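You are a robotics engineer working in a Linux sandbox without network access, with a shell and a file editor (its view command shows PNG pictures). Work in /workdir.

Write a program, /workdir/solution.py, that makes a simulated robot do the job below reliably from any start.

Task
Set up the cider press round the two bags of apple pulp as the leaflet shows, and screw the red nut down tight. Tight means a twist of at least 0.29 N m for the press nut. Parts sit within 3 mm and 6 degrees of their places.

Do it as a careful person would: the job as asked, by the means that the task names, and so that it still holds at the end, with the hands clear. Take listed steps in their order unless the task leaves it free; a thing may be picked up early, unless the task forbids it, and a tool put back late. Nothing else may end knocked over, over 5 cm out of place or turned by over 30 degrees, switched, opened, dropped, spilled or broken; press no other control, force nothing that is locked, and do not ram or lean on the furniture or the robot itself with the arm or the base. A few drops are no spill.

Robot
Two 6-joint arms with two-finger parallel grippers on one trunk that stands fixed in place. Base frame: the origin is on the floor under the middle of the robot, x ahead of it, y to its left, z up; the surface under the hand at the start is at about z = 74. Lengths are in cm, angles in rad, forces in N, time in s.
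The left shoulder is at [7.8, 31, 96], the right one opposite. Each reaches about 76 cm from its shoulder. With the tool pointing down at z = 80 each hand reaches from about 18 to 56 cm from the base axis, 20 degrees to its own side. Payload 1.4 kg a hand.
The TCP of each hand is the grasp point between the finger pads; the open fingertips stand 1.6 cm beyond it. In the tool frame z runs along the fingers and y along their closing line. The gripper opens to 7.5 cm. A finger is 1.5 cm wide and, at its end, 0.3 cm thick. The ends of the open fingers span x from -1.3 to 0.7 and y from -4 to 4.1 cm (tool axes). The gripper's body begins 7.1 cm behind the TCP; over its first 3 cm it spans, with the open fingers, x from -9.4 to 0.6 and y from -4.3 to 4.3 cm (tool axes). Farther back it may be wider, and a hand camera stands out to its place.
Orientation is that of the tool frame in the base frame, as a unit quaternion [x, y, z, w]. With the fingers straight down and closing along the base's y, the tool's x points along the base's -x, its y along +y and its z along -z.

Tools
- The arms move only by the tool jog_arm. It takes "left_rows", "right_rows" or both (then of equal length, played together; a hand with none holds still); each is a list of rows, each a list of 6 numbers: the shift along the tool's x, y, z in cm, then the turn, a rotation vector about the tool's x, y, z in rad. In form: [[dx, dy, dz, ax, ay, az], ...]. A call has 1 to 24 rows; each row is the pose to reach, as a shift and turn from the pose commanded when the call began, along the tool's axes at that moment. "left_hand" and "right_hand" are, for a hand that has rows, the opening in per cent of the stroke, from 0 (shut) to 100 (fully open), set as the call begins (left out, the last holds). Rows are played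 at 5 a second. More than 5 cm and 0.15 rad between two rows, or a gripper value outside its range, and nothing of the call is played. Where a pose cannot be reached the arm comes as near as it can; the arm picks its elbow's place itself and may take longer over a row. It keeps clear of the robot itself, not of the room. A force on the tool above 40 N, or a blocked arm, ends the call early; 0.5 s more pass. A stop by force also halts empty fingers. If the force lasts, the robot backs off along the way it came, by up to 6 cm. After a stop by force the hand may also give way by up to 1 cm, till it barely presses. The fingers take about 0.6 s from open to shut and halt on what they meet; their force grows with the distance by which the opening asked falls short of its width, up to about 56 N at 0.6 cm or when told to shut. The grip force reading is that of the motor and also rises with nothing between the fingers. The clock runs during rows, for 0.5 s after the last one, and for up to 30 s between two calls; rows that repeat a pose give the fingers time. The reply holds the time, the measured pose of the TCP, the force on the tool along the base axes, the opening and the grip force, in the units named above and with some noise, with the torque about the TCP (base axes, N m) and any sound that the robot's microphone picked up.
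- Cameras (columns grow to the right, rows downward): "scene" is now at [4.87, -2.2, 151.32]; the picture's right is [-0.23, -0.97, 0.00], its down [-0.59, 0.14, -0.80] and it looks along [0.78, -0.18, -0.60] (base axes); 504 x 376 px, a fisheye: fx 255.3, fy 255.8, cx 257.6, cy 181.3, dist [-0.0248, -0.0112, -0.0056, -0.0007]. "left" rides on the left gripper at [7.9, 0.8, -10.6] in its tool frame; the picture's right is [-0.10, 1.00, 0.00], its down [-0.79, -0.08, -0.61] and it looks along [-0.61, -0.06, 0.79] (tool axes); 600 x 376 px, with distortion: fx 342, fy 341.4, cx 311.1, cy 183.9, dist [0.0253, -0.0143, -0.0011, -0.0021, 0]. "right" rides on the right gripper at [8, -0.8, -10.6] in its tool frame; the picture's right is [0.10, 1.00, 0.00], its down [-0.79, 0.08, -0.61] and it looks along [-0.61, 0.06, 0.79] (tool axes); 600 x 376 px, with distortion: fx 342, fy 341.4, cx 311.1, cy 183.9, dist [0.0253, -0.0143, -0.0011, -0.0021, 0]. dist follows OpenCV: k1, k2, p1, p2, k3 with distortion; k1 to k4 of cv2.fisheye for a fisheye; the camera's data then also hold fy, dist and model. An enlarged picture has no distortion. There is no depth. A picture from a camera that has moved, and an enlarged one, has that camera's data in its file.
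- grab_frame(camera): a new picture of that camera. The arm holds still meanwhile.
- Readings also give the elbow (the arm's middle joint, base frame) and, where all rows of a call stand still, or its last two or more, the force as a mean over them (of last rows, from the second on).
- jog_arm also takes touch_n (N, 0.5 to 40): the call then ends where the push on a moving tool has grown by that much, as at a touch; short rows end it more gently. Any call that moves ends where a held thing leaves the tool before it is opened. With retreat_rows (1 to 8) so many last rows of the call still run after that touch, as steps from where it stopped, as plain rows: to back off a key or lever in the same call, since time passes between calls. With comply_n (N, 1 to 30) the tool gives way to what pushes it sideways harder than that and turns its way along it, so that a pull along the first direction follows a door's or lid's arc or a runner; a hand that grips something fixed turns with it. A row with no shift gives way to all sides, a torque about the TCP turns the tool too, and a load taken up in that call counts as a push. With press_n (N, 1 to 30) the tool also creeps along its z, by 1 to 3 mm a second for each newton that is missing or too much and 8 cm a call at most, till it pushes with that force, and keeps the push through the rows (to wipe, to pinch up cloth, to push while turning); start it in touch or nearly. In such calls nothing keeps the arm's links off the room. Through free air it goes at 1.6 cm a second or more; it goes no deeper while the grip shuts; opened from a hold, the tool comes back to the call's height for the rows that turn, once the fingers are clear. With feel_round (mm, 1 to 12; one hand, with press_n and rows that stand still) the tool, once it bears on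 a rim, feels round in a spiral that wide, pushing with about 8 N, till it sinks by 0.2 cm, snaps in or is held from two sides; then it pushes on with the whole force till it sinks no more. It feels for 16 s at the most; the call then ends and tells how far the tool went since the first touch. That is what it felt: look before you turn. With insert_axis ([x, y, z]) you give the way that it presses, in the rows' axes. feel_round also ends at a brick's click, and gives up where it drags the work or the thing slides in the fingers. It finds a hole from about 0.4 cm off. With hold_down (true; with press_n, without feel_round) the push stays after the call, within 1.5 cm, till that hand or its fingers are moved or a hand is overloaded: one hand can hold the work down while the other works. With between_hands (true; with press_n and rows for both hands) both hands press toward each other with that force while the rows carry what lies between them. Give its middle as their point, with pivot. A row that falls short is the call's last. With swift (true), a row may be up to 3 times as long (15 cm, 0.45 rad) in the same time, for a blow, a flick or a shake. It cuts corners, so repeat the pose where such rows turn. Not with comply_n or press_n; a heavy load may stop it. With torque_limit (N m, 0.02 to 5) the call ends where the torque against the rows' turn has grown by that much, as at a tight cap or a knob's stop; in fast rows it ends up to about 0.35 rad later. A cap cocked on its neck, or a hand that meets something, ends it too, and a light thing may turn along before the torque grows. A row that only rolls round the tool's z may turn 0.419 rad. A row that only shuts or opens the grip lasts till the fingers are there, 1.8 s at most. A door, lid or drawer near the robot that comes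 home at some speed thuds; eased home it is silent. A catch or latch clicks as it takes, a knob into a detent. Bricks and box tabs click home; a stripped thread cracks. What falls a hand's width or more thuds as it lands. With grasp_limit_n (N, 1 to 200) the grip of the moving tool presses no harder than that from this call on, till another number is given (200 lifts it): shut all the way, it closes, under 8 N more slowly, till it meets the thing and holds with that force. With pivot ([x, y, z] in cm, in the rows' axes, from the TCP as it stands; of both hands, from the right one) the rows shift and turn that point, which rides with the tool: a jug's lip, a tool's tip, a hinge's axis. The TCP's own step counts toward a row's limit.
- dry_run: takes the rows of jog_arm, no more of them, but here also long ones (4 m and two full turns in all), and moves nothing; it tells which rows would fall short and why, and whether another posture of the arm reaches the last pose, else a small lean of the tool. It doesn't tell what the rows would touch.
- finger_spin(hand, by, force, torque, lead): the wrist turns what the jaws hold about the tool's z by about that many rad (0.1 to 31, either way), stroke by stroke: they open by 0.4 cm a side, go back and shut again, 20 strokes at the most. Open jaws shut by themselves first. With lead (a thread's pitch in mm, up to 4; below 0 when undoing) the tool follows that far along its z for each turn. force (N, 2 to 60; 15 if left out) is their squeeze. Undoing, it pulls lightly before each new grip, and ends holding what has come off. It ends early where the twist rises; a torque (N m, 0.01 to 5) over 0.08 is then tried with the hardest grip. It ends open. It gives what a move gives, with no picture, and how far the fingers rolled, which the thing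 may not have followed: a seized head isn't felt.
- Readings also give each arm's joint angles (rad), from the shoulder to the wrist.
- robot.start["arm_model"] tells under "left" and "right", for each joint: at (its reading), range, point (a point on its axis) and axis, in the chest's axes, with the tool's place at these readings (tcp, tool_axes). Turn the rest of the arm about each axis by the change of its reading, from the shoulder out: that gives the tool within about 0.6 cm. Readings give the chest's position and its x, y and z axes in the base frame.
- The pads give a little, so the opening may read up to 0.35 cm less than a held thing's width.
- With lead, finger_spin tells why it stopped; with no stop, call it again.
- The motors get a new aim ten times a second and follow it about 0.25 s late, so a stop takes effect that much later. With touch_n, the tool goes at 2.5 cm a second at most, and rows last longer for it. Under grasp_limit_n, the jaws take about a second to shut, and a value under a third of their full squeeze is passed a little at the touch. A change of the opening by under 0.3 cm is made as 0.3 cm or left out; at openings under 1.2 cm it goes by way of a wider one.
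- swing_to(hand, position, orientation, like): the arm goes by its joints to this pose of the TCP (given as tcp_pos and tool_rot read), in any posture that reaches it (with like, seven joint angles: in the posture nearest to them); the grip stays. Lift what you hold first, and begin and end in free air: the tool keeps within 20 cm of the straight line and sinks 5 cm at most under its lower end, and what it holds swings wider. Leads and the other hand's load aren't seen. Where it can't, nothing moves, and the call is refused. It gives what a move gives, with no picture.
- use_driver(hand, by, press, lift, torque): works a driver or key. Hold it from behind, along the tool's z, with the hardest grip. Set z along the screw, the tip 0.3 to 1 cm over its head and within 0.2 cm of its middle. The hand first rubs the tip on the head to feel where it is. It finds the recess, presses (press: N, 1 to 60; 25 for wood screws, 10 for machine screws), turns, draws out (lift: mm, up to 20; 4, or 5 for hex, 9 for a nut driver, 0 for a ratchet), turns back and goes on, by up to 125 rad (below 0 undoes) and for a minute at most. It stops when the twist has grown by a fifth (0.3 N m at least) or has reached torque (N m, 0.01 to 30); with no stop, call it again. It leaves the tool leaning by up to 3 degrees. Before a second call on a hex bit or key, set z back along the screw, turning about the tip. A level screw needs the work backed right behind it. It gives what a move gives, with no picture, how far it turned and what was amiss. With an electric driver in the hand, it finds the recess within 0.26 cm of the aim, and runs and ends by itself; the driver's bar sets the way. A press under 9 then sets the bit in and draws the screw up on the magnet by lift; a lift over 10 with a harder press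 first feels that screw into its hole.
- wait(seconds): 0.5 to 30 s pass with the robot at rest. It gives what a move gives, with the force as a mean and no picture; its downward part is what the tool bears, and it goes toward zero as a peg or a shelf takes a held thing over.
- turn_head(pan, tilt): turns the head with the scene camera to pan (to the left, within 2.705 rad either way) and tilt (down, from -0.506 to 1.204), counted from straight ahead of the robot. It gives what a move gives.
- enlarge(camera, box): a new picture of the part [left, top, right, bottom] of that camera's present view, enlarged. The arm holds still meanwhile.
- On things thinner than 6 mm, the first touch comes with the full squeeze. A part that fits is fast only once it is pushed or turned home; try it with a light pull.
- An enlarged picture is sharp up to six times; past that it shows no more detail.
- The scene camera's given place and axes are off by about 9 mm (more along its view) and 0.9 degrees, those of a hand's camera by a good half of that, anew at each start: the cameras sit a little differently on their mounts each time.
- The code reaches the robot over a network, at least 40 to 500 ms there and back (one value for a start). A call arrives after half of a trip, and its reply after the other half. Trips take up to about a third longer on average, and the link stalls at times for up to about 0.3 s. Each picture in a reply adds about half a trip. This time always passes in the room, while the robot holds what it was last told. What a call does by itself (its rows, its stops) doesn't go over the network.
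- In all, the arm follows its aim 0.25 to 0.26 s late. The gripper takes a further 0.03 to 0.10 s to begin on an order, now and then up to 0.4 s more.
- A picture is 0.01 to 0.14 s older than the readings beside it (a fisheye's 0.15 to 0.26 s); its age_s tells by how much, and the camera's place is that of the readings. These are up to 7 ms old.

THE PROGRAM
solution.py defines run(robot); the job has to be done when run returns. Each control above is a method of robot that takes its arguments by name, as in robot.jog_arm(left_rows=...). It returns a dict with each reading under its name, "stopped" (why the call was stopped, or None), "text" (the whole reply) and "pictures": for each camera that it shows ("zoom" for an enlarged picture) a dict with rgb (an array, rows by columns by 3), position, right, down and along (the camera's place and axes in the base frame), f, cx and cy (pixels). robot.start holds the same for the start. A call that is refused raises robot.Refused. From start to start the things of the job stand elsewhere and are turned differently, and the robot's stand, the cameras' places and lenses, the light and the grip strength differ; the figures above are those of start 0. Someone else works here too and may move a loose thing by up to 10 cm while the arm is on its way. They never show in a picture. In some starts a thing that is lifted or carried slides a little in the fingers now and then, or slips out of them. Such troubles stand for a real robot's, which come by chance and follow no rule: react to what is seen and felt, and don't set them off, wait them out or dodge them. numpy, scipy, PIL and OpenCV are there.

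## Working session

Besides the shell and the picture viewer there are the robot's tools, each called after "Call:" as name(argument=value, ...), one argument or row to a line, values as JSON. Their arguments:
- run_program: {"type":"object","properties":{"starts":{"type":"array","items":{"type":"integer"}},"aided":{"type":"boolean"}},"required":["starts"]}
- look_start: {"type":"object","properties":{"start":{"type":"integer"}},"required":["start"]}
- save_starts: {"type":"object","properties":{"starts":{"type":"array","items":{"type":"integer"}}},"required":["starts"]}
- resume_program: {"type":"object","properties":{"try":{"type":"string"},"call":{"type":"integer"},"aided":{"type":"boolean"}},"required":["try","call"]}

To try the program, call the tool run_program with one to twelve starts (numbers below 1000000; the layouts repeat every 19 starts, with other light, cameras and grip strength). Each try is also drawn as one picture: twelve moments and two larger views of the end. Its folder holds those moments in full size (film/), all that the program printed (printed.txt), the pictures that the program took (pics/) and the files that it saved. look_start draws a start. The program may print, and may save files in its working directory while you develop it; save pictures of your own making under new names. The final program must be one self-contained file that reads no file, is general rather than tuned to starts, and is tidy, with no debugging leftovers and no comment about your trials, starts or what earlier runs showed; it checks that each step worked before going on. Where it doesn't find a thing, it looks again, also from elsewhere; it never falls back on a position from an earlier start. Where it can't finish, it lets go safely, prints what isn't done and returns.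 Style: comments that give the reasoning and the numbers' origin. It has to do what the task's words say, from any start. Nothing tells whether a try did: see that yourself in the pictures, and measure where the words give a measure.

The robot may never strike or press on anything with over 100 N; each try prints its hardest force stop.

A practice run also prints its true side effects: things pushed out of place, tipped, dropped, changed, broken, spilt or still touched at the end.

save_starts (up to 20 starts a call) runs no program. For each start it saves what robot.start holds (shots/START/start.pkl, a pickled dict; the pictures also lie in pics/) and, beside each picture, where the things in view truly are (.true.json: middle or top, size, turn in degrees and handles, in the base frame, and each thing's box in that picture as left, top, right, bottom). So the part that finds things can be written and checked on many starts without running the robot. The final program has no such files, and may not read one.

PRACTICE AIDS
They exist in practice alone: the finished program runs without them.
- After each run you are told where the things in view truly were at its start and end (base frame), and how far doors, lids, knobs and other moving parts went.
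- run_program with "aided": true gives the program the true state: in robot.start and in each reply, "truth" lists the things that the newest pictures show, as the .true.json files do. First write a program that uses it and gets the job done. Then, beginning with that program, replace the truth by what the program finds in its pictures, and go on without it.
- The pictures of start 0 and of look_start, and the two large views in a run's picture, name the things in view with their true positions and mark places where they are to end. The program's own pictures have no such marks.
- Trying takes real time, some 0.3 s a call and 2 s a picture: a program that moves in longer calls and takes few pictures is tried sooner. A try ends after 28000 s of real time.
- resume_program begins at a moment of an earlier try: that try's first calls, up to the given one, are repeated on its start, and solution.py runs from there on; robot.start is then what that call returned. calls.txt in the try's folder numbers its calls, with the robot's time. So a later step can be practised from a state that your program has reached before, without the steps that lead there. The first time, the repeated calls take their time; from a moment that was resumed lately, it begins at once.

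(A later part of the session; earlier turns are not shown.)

```bash
cd /workdir; cat src/h_work.py src/i_job.py exp/dbg.py build.py exp/st.py exp/ed.py
```

```text
# --------------------------------------------------------------------------
# Taking a part and setting it into a place
# --------------------------------------------------------------------------

def grasp(bench, thing, grips):
    """Closes the fingers on a thing by the best of the grips; returns the thing's pose in the hand."""
    arm, kind, grip, width = grips.arm, thing.kind, grips.T[0], grips.widths[0]
    opening = min(width + GAPE, STROKE)

    def target(back):
        return backed_off(thing.world @ grip, back)

    bench.travel(arm, arm.errors.joints_for(target(stand_off(kind))), opening)
    for back, extra in ((stand_off(kind), spread((0.3, 0.3, 0), (0, 0, 3), thing.world)), (2.0, np.zeros((6, 0)))):
        arm.move(target(back))
        arm.settle(target(back), 0.25)
        if bench.look(arm, bench.grab(arm), thing, np.c_[thing.doubt, extra])[0] < 0.55:
            if thing.quality < SURE:
                bench.phantoms.append(thing.T)
            raise Trouble(f"the {kind.name} isn't where it was seen")
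        thing.quality = 1.0
    bench.changed = True
    for back, within in ((0.5, 0.15), (0.0, 0.1)):
        arm.move(target(back), 0.5)
        arm.settle(target(back), within, tries=3)
    hold = inv(arm.hand.T) @ thing.world
    arm.grip(0, kind.squeeze)
    if abs(arm.width - width) > 0.6:
        thing.stigma += 1
        arm.grip(opening)
        arm.move(target(stand_off(kind)))
        raise Trouble(f"the fingers didn't close on the {kind.name}")
    # The pads square the part up and centre it; along their faces it stays as it was.
    return from_row(to_row(hold @ grip) * [1, 0, 1, 0, 1, 0]) @ inv(grip)


def pick(bench, thing, grips):
    """Takes a thing and lifts it clear."""
    arm = grips.arm
    thing.T = grasp(bench, thing, grips)
    thing.parent, thing.doubt, arm.held = arm.hand, None, thing
    arm.move(raised(arm.hand.T, 3.0), 0.6)


def check_hold(bench, arm):
    """Looks how the held thing lies in the fingers, and where the hand is."""
    thing = arm.held
    loose = 3 if thing.kind in (BAG, HOOP) else 1
    usual = spread((0.15, 0.04 * loose, 0.15), (0.5 * loose, 1.2 * loose, 0.5 * loose), thing.T, PAD)
    slid = spread((0.5, 0.1, 0.6), (loose, 6, loose), thing.T, PAD)
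    views = bench.grab(arm, thing)
    for prior in (usual if thing.doubt is None else np.c_[thing.doubt, 0.4 * usual], slid):
        share, rest = bench.look(arm, views, thing, prior)
        if share > 0.6:
            break
    else:
        raise Trouble(f"the {thing.kind.name} isn't in the fingers as it was")
    if rest < 0.55:
        raise Trouble("the press isn't where it was seen")


def foot_of(arm):
    """The middle of the held thing's underside, in the hand's frame."""
    points = apply(arm.held.T, arm.held.kind.points)
    heights = points @ arm.hand.T[2, :3]
    return points[heights < heights.min() + 0.5].mean(0)


def lower(arm, target, end, entry, wiggles=()):
    """Creeps down from free air until the hand is `end` over the target or is held up; returns its height.

    The arm is soft: 4.5 mm more lag than in free air is a push of a few newtons. Held up
    by that, it rubs the part in ever wider circles (wiggles: their radii) until it slips in.
    It steers only down to `entry`, from where the part is led.
    """
    foot, wiggles = foot_of(arm), list(wiggles)
    start = height = aim = -arm.miss(target, foot)[2]
    lag = 1.2       # as much as friction may swallow before the arm sets out
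    while height > end:
        if height - aim < lag + 0.45:
            step = 0.25 if min(start - height, height - end) < 0.9 else 0.5
            aim -= step
            path = shift(z=aim)[None]
        elif wiggles and height > end + 0.55:
            step, angles = np.inf, np.linspace(0, 2 * np.pi, 10)
            radii = wiggles.pop(0) * (angles < 6.2)
            path = pose(p=np.c_[radii * np.cos(1.125 * angles), radii * np.sin(1.125 * angles), np.full(10, aim)])
        else:
            break
        arm.follow(arm.errors.joints_for(path @ target), 0.4)
        miss = arm.miss(target, foot)
        moved, height = height + miss[2], -miss[2]
        print("     %.2f %.2f lag %.2f" % (aim, height, height - aim), miss[:2], arm.force, "w" * (step > 9))
        if moved > 0.5 * step:
            lag = height - aim
            arm.trim[:2] += 0.7 * miss[:2] * (height > entry)
    return height


def seat(bench, arm, place):
    """Brings the held thing into a place, still holding it."""
    thing, costs = arm.held, put_costs(present_grip(arm), place, bench.obstacles())[:, 0]
    if not np.isfinite(costs.min()):
        raise Trouble(f"the {thing.kind.name} is held so that it can't be set down there")
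    goal = place.turns[costs.argmin()]

    def target(offset=(0, 0, 0)):
        return place.world @ shift(*offset) @ goal @ inv(thing.T)

    bench.travel(arm, arm.errors.joints_for(target(place.way_in[0])))
    arm.settle(target(place.way_in[0]), 0.2, foot_of(arm))
    check_hold(bench, arm)
    bench.changed = True
    for offset in place.way_in[1:-1]:
        arm.move(target(offset), 0.6)
        arm.settle(target(offset), 0.12, foot_of(arm))
    hover = place.way_in[-1]
    entry = hover[2] - 0.4 if place.guided else -np.inf
    # If it doesn't go in, it is tried a little nearer and farther, as the hand's camera judges that least well.
    for aside in (0, 0, 0.25, -0.25, 0.5, -0.5) if place.guided else (0, 0):
        arm.move(target(hover), 0.6)
        arm.settle(target(hover), 0.15, foot_of(arm))
        check_hold(bench, arm)
        bias = shift(*aside * unit((thing.world - arm.camera.world)[:2, 3]))
        arm.settle(bias @ target(hover), 0.06, foot_of(arm), 8)
        # Trays and the table differ by 4 mm, so a part that is only set down is lowered until it is felt to stand.
        end = place.drop - (0.1 if place.base else 0.7)
        height = lower(arm, bias @ target(), end, entry, (0.4, 0.7) if place.guided else ())
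        if height < place.drop + (0.45 if place.base else 0.8):
            return goal
    arm.move(target(place.way_in[1]))
    raise Trouble(f"the {thing.kind.name} doesn't go down into its place")


def let_go(arm, base, back):
    """Opens the fingers a little and draws them back."""
    if arm.held:
        arm.held.hang_on(base)
    # The command is eased to where the hand is, or the arm would spring when the fingers open.
    arm.follow([arm.q], 0.4)
    arm.held = None
    arm.grip(min(arm.width + LET_GO + 0.1, STROKE))
    start = arm.hand.T
    arm.move(backed_off(start, 1.5), 0.4)
    arm.move(backed_off(start, back))


def put(bench, arm, place):
    """Sets the held thing into a place, lets go, and looks where it has come to rest."""
    thing = arm.held
    goal = seat(bench, arm, place)
    let_go(arm, place.base, stand_off(thing.kind))
    thing.T, thing.doubt, place.thing = place.T @ goal, spread(0.15, 1.5), thing
    views = bench.grab(arm, thing)
    for prior in (spread((0.2, 0.2, 0.15), (1, 1, 2), thing.world), spread(0.7, 7)):
        if bench.look(arm, views, thing, prior)[0] > 0.6:
            return
    raise Trouble(f"the {thing.kind.name} didn't stay where it was put")


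# --------------------------------------------------------------------------
# Moving the pan, and screwing the nut down
# --------------------------------------------------------------------------

WITHIN_REACH = 47.5     # with the spindle farther out than this, the places behind it can't be reached
TIGHT = 0.45            # N m; the task asks for 0.29, and the reading is only good to about 0.1


def way_to_draw(bench):
    """How far the pan should be drawn towards the robot, without its rim passing the table's edge."""
    beyond = max((inv(arm.errors.base(arm.errors.state)) @ bench.pan.T)[0, 3] for arm in bench.arms) - WITHIN_REACH
    return min(beyond + 2.5, bench.pan.T[0, 3] - 10.5 - bench.area[0, 0]) if beyond > 0 else 0.0


def draw_pan_near(bench):
    """Slides the pan towards the robot by its rim; pulled by the spindle, it would tip."""
    pan = bench.pan
    goal = shift(-way_to_draw(bench)) @ pan.T
    options = []
    for arm in bench.arms:
        grips = all_grips(arm, PAN)
        site = (pan.T @ grips.T)[:, :2, 3] - pan.T[:2, 3]
        aside = np.abs(np.arctan2(site[:, 1], -site[:, 0]))     # pulled off its middle, it swings round
        options.append(grips.plus(5 * aside + pick_costs(grips, pan, bench.obstacles())
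                                  + pick_costs(grips, Node(goal, kind=PAN), bench.obstacles(pan))))
    grips = min(options, key=lambda grips: grips.cost)
    if not np.isfinite(grips.cost):
        raise Trouble("no hand can draw the pan near")
    arm, hold = grips.arm, grasp(bench, pan, grips)
    target = shift(goal[0, 3] - pan.T[0, 3]) @ arm.hand.T
    arm.move(target, 0.5)
    # The arm gives by some 6 cm before the pan follows; at 9 cm, about 25 N, something is in the way.
    while arm.miss(target, PAD)[0] < -0.5 and arm.trim[0] > -9:
        arm.trim[:2] += arm.miss(target, PAD)[:2].clip((-2, -0.5), (2, 0.5))
        arm.follow([arm.errors.joints_for(target)], 0.4)
    arm.trim[:2] = 0
    moved = arm.hand.T @ hold
    pan.T = flat(*moved[:2, 3], TABLE, yaw_of(moved))
    let_go(arm, None, 5.0)
    bench.survey()


def best_stroke(bench, nut):
    """The grip on the nut that allows the longest turn clockwise, and that turn (rad)."""
    angles = rad(np.arange(0, 201, 10))
    turned_nut = nut.world @ pose(rot(-angles[:, None] * EZ))
    options = []
    for arm in bench.arms:
        grips = all_grips(arm, NUT)
        grips = grips.plus(pick_costs(grips, nut, bench.obstacles()))
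        if len(grips.T):
            T = turned_nut @ grips.T[:, None]
            free = arm.leeway(T) > 0.07
            free &= arm.leeway(backed_off(T, stand_off(NUT))) > 0.03
            arcs = angles[np.cumprod(free, axis=1).sum(1).clip(1) - 1]
            idle = np.abs(arm.q - arm.rest).max() < 0.1     # changing hands takes time
            costs = 0.3 * grips.costs - np.minimum(arcs, np.pi) + 0.5 * idle
            k = costs.argmin()
            options.append((costs[k], Grips(arm, grips.T[[k]], grips.widths[[k]], costs[[k]]), min(arcs[k], np.pi)))
    if not options or min(options, key=lambda option: option[0])[2] < 0.3:
        raise Trouble("no hand can turn the nut")
    return min(options, key=lambda option: option[0])[1:]


def turn_nut(bench, nut):
    """Gives the nut one stroke; returns by how much it turned (rad), and the twist at the end."""
    grips, arc = best_stroke(bench, nut)
    arm, hold = grips.arm, grasp(bench, nut, grips)
    hold = inv(arm.hand.T) @ nut.world
    start, angle, before, twist = nut.world, 0.0, arm.moment[2], 0.0
    for goal in np.linspace(0, arc, int(arc / 0.55) + 2)[1:]:
        # A light push makes the thread take, and lets the hand follow the nut down.
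        sunk = (arm.hand.T @ hold)[2, 3] - start[2, 3] - 0.35
        path = shift(z=sunk) @ start @ pose(rot(-np.linspace(angle, goal, 5)[1:, None] * EZ)) @ inv(hold)
        arm.follow(arm.errors.joints_for(path), 1.0, torque_limit=TIGHT)
        angle, twist = goal, arm.moment[2] - before
        print("   turn %.2f" % goal, arm.miss(path[-1], hold[:3, 3]), arm.force, arm.moment, arm.reply["stopped"])
        if arm.reply["stopped"] or twist > 0.7:
            break
    now = arm.hand.T @ hold
    nut.place(shift(z=now[2, 3] - start[2, 3]) @ start @ flat(yaw=yaw_of(inv(start) @ now)))
    nut.doubt, stopped = spread((0.03, 0.03, 0.15), (0.3, 0.3, 4)), arm.reply["stopped"] or twist > 0.7
    let_go(arm, None, stand_off(NUT))
    return -wrap(yaw_of(inv(start) @ now) + np.pi / 2) + np.pi / 2, bool(stopped)


# --------------------------------------------------------------------------
# The job
# --------------------------------------------------------------------------

class Job:
    """Works through the leaflet. After any trouble it takes stock and goes on from what it then sees."""

    def __init__(self, robot):
        self.bench = Bench(robot)
        self.steps = leaflet_steps(self.bench.pan)
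        self.calibrated, self.tight = False, False

    def do(self):
        self.persist(self.prepare)
        for step in self.steps:
            # The far places come first, as the hand has to reach over the near ones.
            for place in sorted(step, key=lambda place: -place.world[0, 3]):
                self.persist(self.fill, place)
        self.persist(self.tighten)

    def persist(self, action, *arguments):
        for tries_left in range(3, -1, -1):
            try:
                if tries_left < 3:
                    self.recover()
                return action(*arguments)
            except (Trouble, self.bench.robot.Refused) as trouble:
                print(f"Trouble: {trouble}")
                if not tries_left:
                    raise

    def recover(self):
        bench = self.bench
        for arm in bench.arms:
            if arm.held and arm.width < arm.held.kind.widths.min() - 0.6:
                bench.things.remove(arm.held)   # it has slipped out; the survey looks for it
                arm.held = None
        bench.survey()

    def prepare(self):
        bench = self.bench
        if not self.calibrated:
            bench.survey()
            for arm in bench.arms:
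                bench.calibrate(arm)
            self.calibrated = True
        if way_to_draw(bench) > 1.5:
            draw_pan_near(bench)

    def fill(self, place):
        """Gets a part into a place, by way of a resting place if need be."""
        bench, corrections = self.bench, 0
        for _ in range(6):
            if place.thing:
                distance, angle = place.error(place.thing)
                print("  placed", place.kind.name, "%.2f cm %.1f deg" % (distance, np.degrees(angle)))
                if (distance < 0.25 + 0.1 * corrections and angle < rad(5)) or place.kind is NUT or True:
                    return
                corrections += 1
            things = [arm.held for arm in bench.arms if arm.held] or [place.thing] * bool(place.thing) \
                or bench.loose(place.kind)
            if not things:
                raise Trouble(f"a {place.kind.name} is missing")
            thing, grips, goal = plan(bench, place, things)
            print("plan", place.kind.name, grips.arm.name, "%.1f" % grips.cost, thing.world[:3, 3], "->", goal.world[:3, 3], goal is place)
            if thing.quality < SURE and bench.changed:
                bench.survey()      # with fewer things in the way, a doubtful one shows better
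                continue
            if not grips.arm.held:
                pick(bench, thing, grips)
                place.thing = None
            put(bench, grips.arm, goal)
        raise Trouble(f"the {place.kind.name} doesn't get into its place")

    def tighten(self):
        nut = self.steps[-1][0].thing
        for _ in range(40):
            angle, stopped = turn_nut(self.bench, nut)
            print("stroke %.2f" % angle, stopped, nut.T[:3, 3])
            if stopped and angle < 0.3:
                self.tight = True
                return
        raise Trouble("the nut doesn't get tight")

    def leave(self):
        for arm in self.bench.arms:
            self.bench.park(arm)


def run(robot):
    job = Job(robot)
    try:
        job.do()
    except (Trouble, robot.Refused) as trouble:
        print(f"Not finished: {trouble}")
    job.leave()
import pickle, time, io, base64, zlib, traceback
np.set_printoptions(precision=2,suppress=True,linewidth=190)
_count=[0]; _calls=[0]; _log=open('log.txt','w'); _print=print
def print(*a,**k):
    _print(*a,**k,file=_log,flush=True)
    if a and isinstance(a[0],str) and a[0][:1].isupper(): _print(*a,**k)
class _Robot:
    def __init__(s,r): s.r=r; s.start=r.start; s.Refused=r.Refused
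    def __getattr__(s,n):
        f=getattr(s.r,n)
        def g(**k):
            _calls[0]+=1; r=f(**k)
            if r.get('stopped') or 'out of reach' in r['text'] or 'heard' in r['text'].lower() or 'sound' in r['text'].lower(): print('  !! call',_calls[0],n,r.get('stopped'),'|',[l for l in r['text'].splitlines() if not l.startswith(('left_','right_','chest','clock','head')) and 'joints allow' not in l])
            return r
        return g
def _draw(view,outlines,s=1.5):
    im=cv2.resize(view.rgb,None,fx=s,fy=s,interpolation=cv2.INTER_CUBIC)
    for o in outlines:
        if not len(o.index): continue
        for uv,n,f in zip(o.uv,o.normals,o.found()):
            p=(uv+0.5)*s-0.5; t=np.array([n[1],-n[0]])*1.2
            cv2.line(im,tuple(np.int32((p-t)*16)),tuple(np.int32((p+t)*16)),(0,255,0) if f else (0,0,255),1,cv2.LINE_AA,4)
    return im
def _note(self,arm,views,focus,share,rest,means,cov):
    _count[0]+=1; bodies=[self.pan]+self.things+arm.parts
    cv2.imwrite('L%03d.jpg'%_count[0],np.hstack([_draw(view,[Outline(view,b,bodies+arm.bulk()*(view.camera is self.eye)) for b in bodies],564/view.size[1]) for view in views])[...,::-1],[1,85])
    k=[1,1,1,57.3,57.3,57.3]
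    print('  L%d c%d t%.0f'%(_count[0],_calls[0],arm.reply['clock']),arm.name[0],'%.2f %.2f'%(share,rest),'hand',to_row(inv(means[arm.hand])@arm.hand.T)*k,*((focus.kind.name,to_row(inv(means[focus])@focus.T)*k,np.sqrt(np.diag(cov[focus]))[:3]) if focus else ()))
Bench.note=_note
_survey=Bench.survey
def _s(self):
    t=time.process_time()
    try: _survey(self)
    finally:
        _count[0]+=1; b=[self.pan]+self.things
        if self.view: cv2.imwrite('L%03d.jpg'%_count[0],_draw(self.view,[Outline(self.view,x,b) for x in b],1)[...,::-1],[1,85])
        print('  L%d c%d survey %d things %.0fs'%(_count[0],_calls[0],len(self.things),time.process_time()-t),'pan',self.pan.T[:2,3],'%.1f'%np.degrees(yaw_of(self.pan.T)),'weak',[(x.kind.name,x.world[:3,3].round(),round(x.quality,2)) for x in self.things if x.quality<SURE])
Bench.survey=_s
def _wrap(name,show):
    f=globals()[name]
    def g(*a,**k):
        r=f(*a,**k); show(r,*a); return r
    globals()[name]=g
_wrap('lower',lambda r,arm,target,end,entry,w:print('   lower -> %.2f (end %.2f entry %.2f)'%(r,end,entry),arm.miss(target,foot_of(arm))*[1,1,1,57,57,57],arm.force))
_wrap('grasp',lambda r,bench,thing,g:print('   gripped %.2f of %.2f'%(g.arm.width,g.widths[0]),'lean %.0f'%(180-np.degrees(tilt_of(g.arm.hand.T))),to_row(r@g.T[0])*[1,1,1,57,57,57]))
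_wrap('put',lambda r,bench,arm,place:print('   rests',min((to_row(inv(place.world)@place.thing.world@t)*[1,1,1,57,57,57] for t in place.turns),key=lambda v:np.abs(v[3:]).sum())))
def _names():
    d={id(v):k for k,v in globals().items() if isinstance(v,(type,Kind,Shape,Node))}
    d.update({id(v.shape):k+'.shape' for k,v in globals().items() if isinstance(v,Kind)})
    d.update({id(v):'FINGER_SHAPES[%d]'%k for k,v in FINGER_SHAPES.items()}); return d
def _dump(job):
    names=_names()
    class P(pickle.Pickler):
        def persistent_id(s,o): return 'robot' if isinstance(o,_Robot) else 'None' if isinstance(o,View) else names.get(id(o))
    f=io.BytesIO(); R=[a.reply for a in job.bench.arms]
    for a in job.bench.arms: a.reply={k:v for k,v in a.reply.items() if k!='pictures'}
    P(f).dump(job); open('state%04d.bin'%_calls[0],'wb').write(zlib.compress(f.getvalue()))
def _load(data,robot):
    class U(pickle.Unpickler):
        def persistent_load(s,n): return robot if n=='robot' else eval(n,globals())
    job=U(io.BytesIO(zlib.decompress(data))).load(); job.bench.changed=True; return job
_recover=Job.recover
def _r(self):
    if not any(a.held for a in self.bench.arms) or 1: _dump(self); print('== recover',_calls[0])
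    return _recover(self)
Job.recover=_r
_persist=Job.persist
def _p(self,action,*a):
    if not(a and a[0].thing):
        _dump(self); print('== state',_calls[0],action.__name__,a and a[0].kind.name,'real %.0f cpu %.0f'%(time.time()-_t0,time.process_time()))
    return _persist(self,action,*a)
Job.persist=_p; _t0=time.time(); _run=run; _STATE=None; _Job=Job
def run(robot):
    global Job
    robot=_Robot(robot)
    if _STATE:
        job=_load(base64.b64decode(_STATE),robot); _calls[0]=_CALL; _Job.__new__=lambda c,*a:job if a else object.__new__(c); _Job.__init__=lambda s,r:None
    try: _run(robot)
    except Exception: print('Crash',traceback.format_exc())
    print('End calls',_calls[0],'real %.0f cpu %.0f'%(time.time()-_t0,time.process_time()))
import glob,sys,base64
s=''.join(open(f).read() for f in sorted(glob.glob('src/*.py')))
for f in sys.argv[1:]:
    s+='\n\n'+(open(f).read() if f.endswith('.py') else '_STATE=%r; _CALL=%d\n'%(base64.b64encode(open(f,'rb').read()),int(f[-8:-4])))
open('solution.py','w').write(s); compile(s,'solution.py','exec'); print(len(s.splitlines()),'lines')
# offline: load a state of a run, with the last panorama before it
import glob,types,sys,os
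for f in sorted(glob.glob('src/*.py'))+['dev.py']: exec(open(f).read())
import io,zlib
class _Robot: pass
_Job=Job
_s=open('exp/dbg.py').read(); exec(_s[_s.index('def _load'):_s.index('_recover=')])
def state(path):
    job=_load(open(path,'rb').read(),None); b=job.bench; folder=os.path.dirname(path); call=int(path[-8:-4])
    L=[l.split() for l in open(folder+'/calls.txt') if l[0].isdigit()]; k=sum(l[3]=='enlarge' for l in L if int(l[0])<=call+14)//8-1
    if k>=0: b.view=View(run_pano(folder,k),b.eye); b.panorama=lambda:b.view
    return job,b
def why(b,p):
    t=b.loose(p.kind); B=b.obstacles(); G=[all_grips(a,p.kind) for a in b.arms]
    return 'NO[put %s pick %s]'%(np.round([g.plus(put_costs(g,p,B).min(0)).cost for g in G],1),[(x.T[:2,3].round(),np.round([g.plus(pick_costs(g,x,B)).cost for g in G],1),len(b.ground().spots(x))) for x in t])
def sub(f,a,b,n=1):
    f='src/'+[x for x in __import__('os').listdir('src') if x.startswith(f)][0] if len(f)==1 else f
    s=open(f).read(); assert s.count(a)>=1,(f,a); open(f,'w').write(s.replace(a,b) if n==0 else s.replace(a,b,n))
def cut(f,a,b,new):
    f='src/'+[x for x in __import__('os').listdir('src') if x.startswith(f)][0] if len(f)==1 else f
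    s=open(f).read(); i=s.index(a); j=s.index(b,i+1) if b else len(s); open(f,'w').write(s[:i]+new+s[j:])
```

```bash
cd /workdir; ls runs/025_start42 | grep -v '^L\|^state' ; for s in 42 44 46 47 54 55; do echo == $s; grep -a '!!\|Trouble' runs/025_start$s/log.txt | cut -c1-260; grep -a 'stroke' runs/025_start$s/log.txt | tail -3; done
```

```text
calls.txt
film
film.png
log.txt
pics
printed.txt
solution.py
== 42
Trouble: no hand can bring a stave to its place
  !! call 1475 jog_arm stopped in row 8 (right hand): the torque grew by the amount asked; the commanded pose is now the measured one | ['stopped in row 8 (right hand): the torque grew by the amount asked; the commanded pose is now the measured one']
  !! call 1497 jog_arm stopped in row 4 (left hand): the torque grew by the amount asked; the commanded pose is now the measured one | ['stopped in row 4 (left hand): the torque grew by the amount asked; the commanded pose is now the measured one']
stroke 2.26 False [ 0.03 -0.25 19.09]
stroke 1.14 True [ 0.22  0.01 19.17]
stroke 0.02 True [ 0.02 -0.19 19.18]
== 44
  !! call 1667 jog_arm stopped in row 8 (left hand): the torque grew by the amount asked; the commanded pose is now the measured one | ['stopped in row 8 (left hand): the torque grew by the amount asked; the commanded pose is now the measured one']
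stroke 2.09 False [ 0.28  0.06 19.18]
stroke 1.73 False [-0.04 -0.15 19.14]
stroke 0.26 True [ 0.01 -0.14 19.05]
== 46
  !! call 1437 jog_arm stopped in row 8 (right hand): the torque grew by the amount asked; the commanded pose is now the measured one | ['stopped in row 8 (right hand): the torque grew by the amount asked; the commanded pose is now the measured one']
  !! call 1456 jog_arm stopped in row 9 (left hand): the torque grew by the amount asked; the commanded pose is now the measured one | ['stopped in row 9 (left hand): the torque grew by the amount asked; the commanded pose is now the measured one']
stroke 2.44 False [ 0.06 -0.18 19.12]
stroke 1.64 True [ 0.33  0.11 19.15]
stroke 0.27 True [-0.   -0.17 19.12]
== 47
Trouble: the half board isn't where it was seen
  !! call 1507 jog_arm stopped in row 6 (right hand): the torque grew by the amount asked; the commanded pose is now the measured one | ['stopped in row 6 (right hand): the torque grew by the amount asked; the commanded pose is now the measured one']
  !! call 1528 jog_arm stopped in row 3 (left hand): the torque grew by the amount asked; the commanded pose is now the measured one | ['stopped in row 3 (left hand): the torque grew by the amount asked; the commanded pose is now the measured one']
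stroke 1.73 False [-0.09 -0.21 19.02]
stroke 0.66 True [ 0.19  0.02 19.2 ]
stroke 0.01 True [-0.04 -0.08 19.  ]
== 54
  !! call 1457 jog_arm stopped in row 9 (right hand): the torque grew by the amount asked; the commanded pose is now the measured one | ['stopped in row 9 (right hand): the torque grew by the amount asked; the commanded pose is now the measured one']
  !! call 1478 jog_arm stopped in row 4 (left hand): the torque grew by the amount asked; the commanded pose is now the measured one | ['stopped in row 4 (left hand): the torque grew by the amount asked; the commanded pose is now the measured one']
stroke 2.08 False [ 0.36 -0.01 19.2 ]
stroke 2.25 True [ 0.34  0.11 19.21]
stroke 0.02 True [ 0.16 -0.22 19.13]
== 55
  !! call 1498 jog_arm stopped in row 4 (left hand): the torque grew by the amount asked; the commanded pose is now the measured one | ['stopped in row 4 (left hand): the torque grew by the amount asked; the commanded pose is now the measured one']
stroke 2.25 False [ 0.34  0.1  19.25]
stroke 2.42 False [ 0.24  0.18 19.11]
stroke 0.06 True [-0.03 -0.16 19.13]
```

```bash
cd /workdir; cat runs/025_start40/log.txt | awk '/state.*fill hoop/{p=1} p' | cut -c1-200 | head -90
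```

```text
== state 713 fill hoop real 1430 cpu 120
plan hoop right 2.3 [ 44.53 -47.64  75.3 ] -> [ 38.34 -14.    85.7 ] True
  L80 c723 survey 20 things 2s pan [ 38.36 -13.99] -93.8 weak [('hoop', array([ 45., -48.,  75.]), np.float64(0.56))]
plan hoop right 2.3 [ 44.53 -47.64  75.3 ] -> [ 38.36 -13.99  85.7 ] True
  L81 c727 t1266 r 0.97 0.89 hand [ 0.06  0.12  0.2  -0.08  0.07  0.04] hoop [ 0.07  0.11 -0.04 -0.06  0.09  0.  ] [0.09 0.1  0.1 ]
  L82 c730 t1270 r 0.97 0.89 hand [-0.02  0.01  0.03 -0.07  0.01  0.07] hoop [-0.   -0.   -0.02 -0.1  -0.01 -0.  ] [0.07 0.07 0.08]
   gripped 1.53 of 1.56 lean 12 [-0.1   0.   -0.12  0.    0.23  0.  ]
  L83 c746 t1297 r 0.95 0.87 hand [ 0.01 -0.01 -0.14  0.19  0.17  0.09] hoop [-0.07 -0.05  0.02  0.3  -0.06  0.38] [0.02 0.01 0.02]
  L84 c750 t1304 r 0.95 0.79 hand [ 0.03  0.   -0.06  0.03  0.11 -0.08] hoop [-0.01  0.    0.01 -0.06 -0.17  0.01] [0.02 0.01 0.02]
     1.93 2.02 lag 0.09 [0.01 0.07] [ 0.5 -0.5 -1.8] 
     1.68 1.88 lag 0.20 [-0.06  0.01] [ 0.1  0.7 -1.6] 
     1.43 1.65 lag 0.22 [-0.05  0.01] [-0.9 -0.4 -0.8] 
     1.18 1.50 lag 0.32 [-0.08  0.01] [ 0.8 -0.2 -1.8] 
     0.93 1.20 lag 0.26 [0.03 0.04] [-2.3 -0.9 -1.4] 
     0.68 1.09 lag 0.41 [0.   0.07] [-0.1 -0.5 -1.1] 
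     0.43 1.11 lag 0.67 [ 0.01 -0.02] [2.1 0.8 2.3] 
     0.18 1.07 lag 0.89 [0.   0.02] [-1.5 -0.1  4.7] 
   lower -> 1.07 (end 0.80 entry 1.70) [ 0.    0.02 -1.07  0.5   0.54 -0.22] [-1.5 -0.1  4.7]
  L85 c772 t1333 r 0.92 0.78 hand [-0.01  0.06  0.01 -0.05  0.01  0.06] hoop [ 0.01 -0.01  0.08 -0.25 -0.27 -0.05] [0.02 0.01 0.03]
   rests [ 0.01  0.    0.08  0.22 -0.29 -0.05]
  placed hoop 0.08 cm 0.4 deg
== state 772 fill half board real 1519 cpu 128
plan half board right 2.1 [ 31.83 -36.91  75.15] -> [ 41.83 -14.24  84.5 ] True
  L86 c775 t1339 r 0.94 0.80 hand [ 0.02  0.03 -0.01 -0.13  0.1  -0.15] half board [ 0.03 -0.04  0.06  0.09  0.06  0.04] [0.05 0.06 0.07]
  L87 c777 t1342 r 0.95 0.84 hand [-0.   -0.03 -0.   -0.05  0.01  0.01] half board [-0.    0.02 -0.01  0.15  0.08  0.08] [0.04 0.05 0.05]
   gripped 1.53 of 1.62 lean 0 [ 0.05  0.   -0.08  0.    0.4   0.  ]
  L88 c791 t1365 r 0.97 0.78 hand [ 0.07  0.07 -0.07 -0.05  0.06  0.06] half board [-0.   -0.06  0.08  0.26  0.13  0.05] [0.01 0.02 0.03]
  L89 c802 t1382 r 0.97 0.73 hand [-0.02 -0.02 -0.15  0.   -0.09 -0.08] half board [ 0.03  0.01 -0.01 -0.09 -0.55  0.14] [0.01 0.02 0.03]
     2.25 2.52 lag 0.27 [-0.04 -0.06] [-2.2 -1.1  8.3] 
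     2.00 2.50 lag 0.50 [-0.03 -0.07] [ 0.2  1.1 10.9] 
     1.75 2.50 lag 0.75 [-0.03 -0.06] [ 1.8  1.2 12.5] 
     1.50 2.50 lag 1.01 [-0.04 -0.06] [ 2.   1.6 13.9] 
     1.25 2.47 lag 1.22 [-0.04 -0.06] [ 0.4  1.8 15.9] 
     1.00 2.48 lag 1.48 [-0.04 -0.06] [ 0.8  1.4 15.5] 
     0.75 2.46 lag 1.72 [-0.05 -0.01] [ 2.3  1.4 17.2] 
   lower -> 2.46 (end 0.20 entry -inf) [-0.05 -0.01 -2.46 -0.66 -0.43  0.79] [ 2.3  1.4 17.2]
  L90 c825 t1411 r 0.97 0.81 hand [ 0.03  0.07 -0.    0.14 -0.01 -0.05] half board [ 0.02 -0.    0.01 -0.04 -0.29 -0.05] [0.01 0.02 0.03]
     2.21 2.50 lag 0.29 [-0.08 -0.02] [-0.8  0.2  8. ] 
     1.96 2.49 lag 0.53 [-0.08 -0.02] [-1.3  1.3 10.5] 
     1.71 2.47 lag 0.76 [-0.09  0.  ] [ 1.9  1.  13.4] 
     1.46 2.47 lag 1.01 [-0.09  0.  ] [-0.1  1.3 13.5] 
     1.21 2.47 lag 1.26 [-0.06  0.02] [ 1.2  1.8 15.1] 
     0.96 2.46 lag 1.50 [-0.05  0.01] [ 1.2  0.5 15.2] 
     0.71 2.46 lag 1.75 [-0.05  0.01] [ 0.3  0.7 15.4] 
   lower -> 2.46 (end 0.20 entry -inf) [-0.05  0.01 -2.46 -0.12 -0.26 -0.2 ] [ 0.3  0.7 15.4]
Trouble: the half board doesn't go down into its place
== recover 841
  L91 c851 survey 20 things 2s pan [ 38.36 -13.99] -93.9 weak []
plan half board right 0.9 [ 22.01 -48.31  95.45] -> [ 41.87 -14.23  84.5 ] True
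  L92 c856 t1453 r 0.97 0.74 hand [-0.05 -0.04 -0.05  0.12  0.    0.08] half board [-0.03 -0.02  0.02 -0.04  0.49 -0.32] [0.01 0.02 0.03]
  L93 c863 t1463 r 0.96 0.63 hand [ 0.09  0.09 -0.09 -0.06  0.04 -0.06] half board [ 0.   -0.01  0.02 -0.02  0.17  0.09] [0.01 0.02 0.03]
     1.06 1.40 lag 0.34 [-0.15 -0.06] [-1.1  0.2 -0.6] 
     0.81 1.38 lag 0.57 [-0.15 -0.23] [3.1 1.3 0.2] 
     0.56 1.18 lag 0.62 [-0.2 -0.1] [ 0.  -0.6 -1.4] 
     0.31 0.84 lag 0.53 [-0.02 -0.02] [ 0.1  1.3 -0.7] 
     0.06 0.70 lag 0.65 [-0.07 -0.07] [ 1.1  0.8 -0.4] 
     -0.19 0.38 lag 0.57 [ 0.01 -0.05] [ 0.2  0.  -0.6] 
     -0.44 0.20 lag 0.64 [ 0.09 -0.  ] [-0.7  0.1  0.9] 
   lower -> 0.20 (end 0.20 entry -inf) [ 0.09 -0.   -0.2  -0.36  0.08  0.07] [-0.7  0.1  0.9]
  L94 c884 t1491 r 0.97 0.72 hand [ 0.01  0.08 -0.08  0.05  0.07  0.09] half board [-0.08 -0.03  0.18  0.44  0.14 -0.08] [0.02 0.03 0.05]
   rests [-0.08 -0.03  0.18  0.44  0.13 -0.08]
  placed half board 0.20 cm 0.5 deg
== state 884 fill half board real 1748 cpu 138
plan half board right 9.5 [ 31.84 -50.39  75.15] -> [ 34.82 -13.78  84.5 ] True
  L95 c889 t1502 r 0.90 0.92 hand [-0.12 -0.09  0.06  0.   -0.13 -0.11] half board [-0.06 -0.02  0.08 -0.   -0.02 -0.08] [0.09 0.08 0.11]
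  L96 c891 t1505 r 0.96 0.93 hand [ 0.01  0.    0.02 -0.04  0.02 -0.02] half board [-0.02  0.04 -0.02  0.02  0.01  0.14] [0.07 0.06 0.08]
   gripped 3.31 of 3.42 lean 24 [ 0.03  0.   -0.12  0.   -0.21  0.  ]
  L97 c903 t1532 r 0.85 0.68 hand [ 0.09 -0.05 -0.05 -0.26 -0.05 -0.18] half board [ 0.01 -0.02  0.01 -0.1  -1.45  0.6 ] [0.02 0.01 0.03]
  L98 c913 t1547 r 0.46 0.58 hand [ 0.14 -0.02 -0.08 -0.15  0.29 -0.  ] half board [ 0.02  0.01 -0.07 -0.08  0.51 -0.12] [0.02 0.02 0.04]
  L99 c913 t1547 r 0.88 0.60 hand [-0.01  0.01 -0.03  0.    0.16 -0.02] half board [-0.4   0.02  0.    0.48 14.56 -0.61] [0.02 0.02 0.03]
     1.23 1.44 lag 0.21 [-0.05  0.2 ] [-1.9  0.4  7.6] 
     0.98 1.41 lag 0.43 [-0.04  0.23] [-1.5  1.4  8.8] 
     0.73 1.42 lag 0.69 [-0.08  0.18] [-1.2  1.7 10.1] 
     0.48 1.41 lag 0.93 [-0.12  0.15] [-2.2  1.4 10.6] 
     0.23 1.43 lag 1.20 [-0.17  0.  ] [-2.3  1.5 14.2] 
     -0.02 1.40 lag 1.42 [-0.17 -0.08] [-3.7  1.  14.8] 
     -0.27 1.44 lag 1.71 [-0.19 -0.18] [-4.  -0.1 16.7] 
   lower -> 1.44 (end 0.20 entry -inf) [-0.19 -0.18 -1.43 -1.96  1.14 -0.39] [-4.  -0.1 16.7]
  L100 c933 t1579 r 0.54 0.83 hand [ 0.21  0.01 -0.   -0.2   0.34 -0.1 ] half board [ 0.08  0.02 -0.09  0.07  0.56 -0.05] [0.03 0.02 0.05]
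  L101 c933 t1579 r 0.92 0.83 hand [ 0.    0.   -0.02 -0.01  0.09 -0.01] half board [-0.36  0.    0.02  0.13 11.58 -0.24] [0.02 0.02 0.04]
     1.56 1.67 lag 0.11 [-0.08  0.26] [0.3 0.  7. ] 
     1.31 1.66 lag 0.35 [-0.08  0.16] [-0.2 -0.5  8.5] 
     1.06 1.64 lag 0.59 [-0.07  0.11] [-0.3 -1.7 11. ] 
   lower -> 1.64 (end 0.20 entry -inf) [-0.07  0.11 -1.64 -0.02  1.02  0.02] [-0.3 -1.7 11. ]
Trouble: the half board doesn't go down into its place
== recover 945
  L102 c956 survey 20 things 2s pan [ 38.37 -13.99] -93.9 weak []
Trouble: no hand can bring a half board to its place
== recover 956
  L103 c964 survey 20 things 2s pan [ 38.37 -13.99] -93.8 weak []
```

```bash
cd /workdir; python3 mont.py /tmp/m.jpg 1 1.0 runs/025_start40/L085.jpg runs/025_start40/L089.jpg runs/025_start40/L094.jpg; cat runs/025_start40/printed.txt | tail -40 | cut -c1-400; cat mont.py; cat dev.py
```

```text
Trouble: the half board doesn't go down into its place
Trouble: the half board doesn't go down into its place
Trouble: no hand can bring a half board to its place
Trouble: no hand can bring a half board to its place
Trouble: no hand can bring a half board to its place
Not finished: no hand can bring a half board to its place
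End calls 972 real 2002 cpu 159
import sys
from PIL import Image, ImageDraw
def mont(files,out,cols,scale=1.0):
    ims=[Image.open(f).convert('RGB') for f in files]
    ims=[i.resize((int(i.width*scale),int(i.height*scale)),Image.LANCZOS) for i in ims]
    w=max(i.width for i in ims);h=max(i.height for i in ims)
    rows=(len(ims)+cols-1)//cols
    W=Image.new('RGB',(w*cols,h*rows))
    d=ImageDraw.Draw(W)
    for k,i in enumerate(ims):
        W.paste(i,((k%cols)*w,(k//cols)*h)); d.text(((k%cols)*w+2,(k//cols)*h+2),files[k].split('/')[-1],fill=(255,255,0))
    W.save(out)
if __name__=='__main__':
    mont(sys.argv[4:],sys.argv[1],int(sys.argv[2]),float(sys.argv[3]))
import pickle, time, glob, sys, json
from PIL import Image
PIXEL_MIDDLE=0.0
def load(f):
    L=pickle.load(open(f,'rb'))
    for e in L:
        if 'pic' in e and e['pic']['rgb'].ndim<3: e['pic']['rgb']=cv2.imdecode(e['pic']['rgb'],1)
    return L
def draw(view,outlines,s=2,crop=None):
    im=cv2.resize(view.rgb,None,fx=s,fy=s,interpolation=cv2.INTER_CUBIC)
    for o in outlines:
        if o.view is not view or not len(o.index): continue
        for uv,n,f in zip(o.uv,o.normals,o.found()):
            p=(uv+0.5)*s-0.5; t=np.array([n[1],-n[0]])*1.2
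            cv2.line(im,tuple(np.int32((p-t)*16)),tuple(np.int32((p+t)*16)),(0,255,0) if f else (0,0,255),1,cv2.LINE_AA,4)
    return im
def tile(ims,cols,out='pics/m.png'):
    w=max(i.shape[1] for i in ims);h=max(i.shape[0] for i in ims); rows=(len(ims)+cols-1)//cols
    W=np.zeros((h*rows,w*cols,3),np.uint8)
    for k,i in enumerate(ims): W[(k//cols)*h:(k//cols)*h+i.shape[0],(k%cols)*w:(k%cols)*w+i.shape[1]]=i
    Image.fromarray(W).save(out)
def truth(n):
    seen={}
    for c in ('scene','left','right'):
        for t in json.load(open(f'shots/{n%19}/pics/000_{c}.true.json'))['things']: seen[(t['name'],tuple(t['centre']))]=t
    return list(seen.values())
np.set_printoptions(precision=3,suppress=True,linewidth=170)
RUNS={n:f'runs/009_start{n}/log.pkl' for n in (19,22,23,26,27,28,29,31,33,34,36)}; RUNS.update({n:f'runs/014_start{n}/log.pkl' for n in (32,35,37)})
def pano(n):
    L=load(RUNS[n]); return stitch([e['pic'] for e in L[1:9]],(-0.81,-0.41),(0.81,0.43)),L
def true_nodes(n):
    K={'press pan':(PAN,shift(0,-0.2,-9.8)),'oak stave':(STAVE,shift()),'pulp bag':(BAG,shift()),'half board':(BOARD,shift(z=-0.95)),'press block':(BLOCK,shift()),'basket hoop':(HOOP,shift())}
    return [Node(flat(*t['centre'],rad(t['yaw']))@K[t['name']][1],None,K[t['name']][0].shape,K[t['name']][0]) for t in truth(n) if t['tilt']<1]
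def meas(r,h): return pose(Rotation.from_quat(r[h+'_tool_rot']).as_matrix(),r[h+'_tcp_pos'])
def pic(path):
    p=json.load(open(path[:-4]+'.json')); p['rgb']=np.array(Image.open(path).convert('RGB')); return p
def run_pano(folder,k=0):
    fs=sorted(glob.glob(folder+'/pics/*_zoom.png'),key=lambda f:int(f.split('/')[-1].split('_')[0]))[8*k:8*k+8]
    return stitch([pic(f) for f in fs],(-0.81,-0.41),(0.81,0.43))
```

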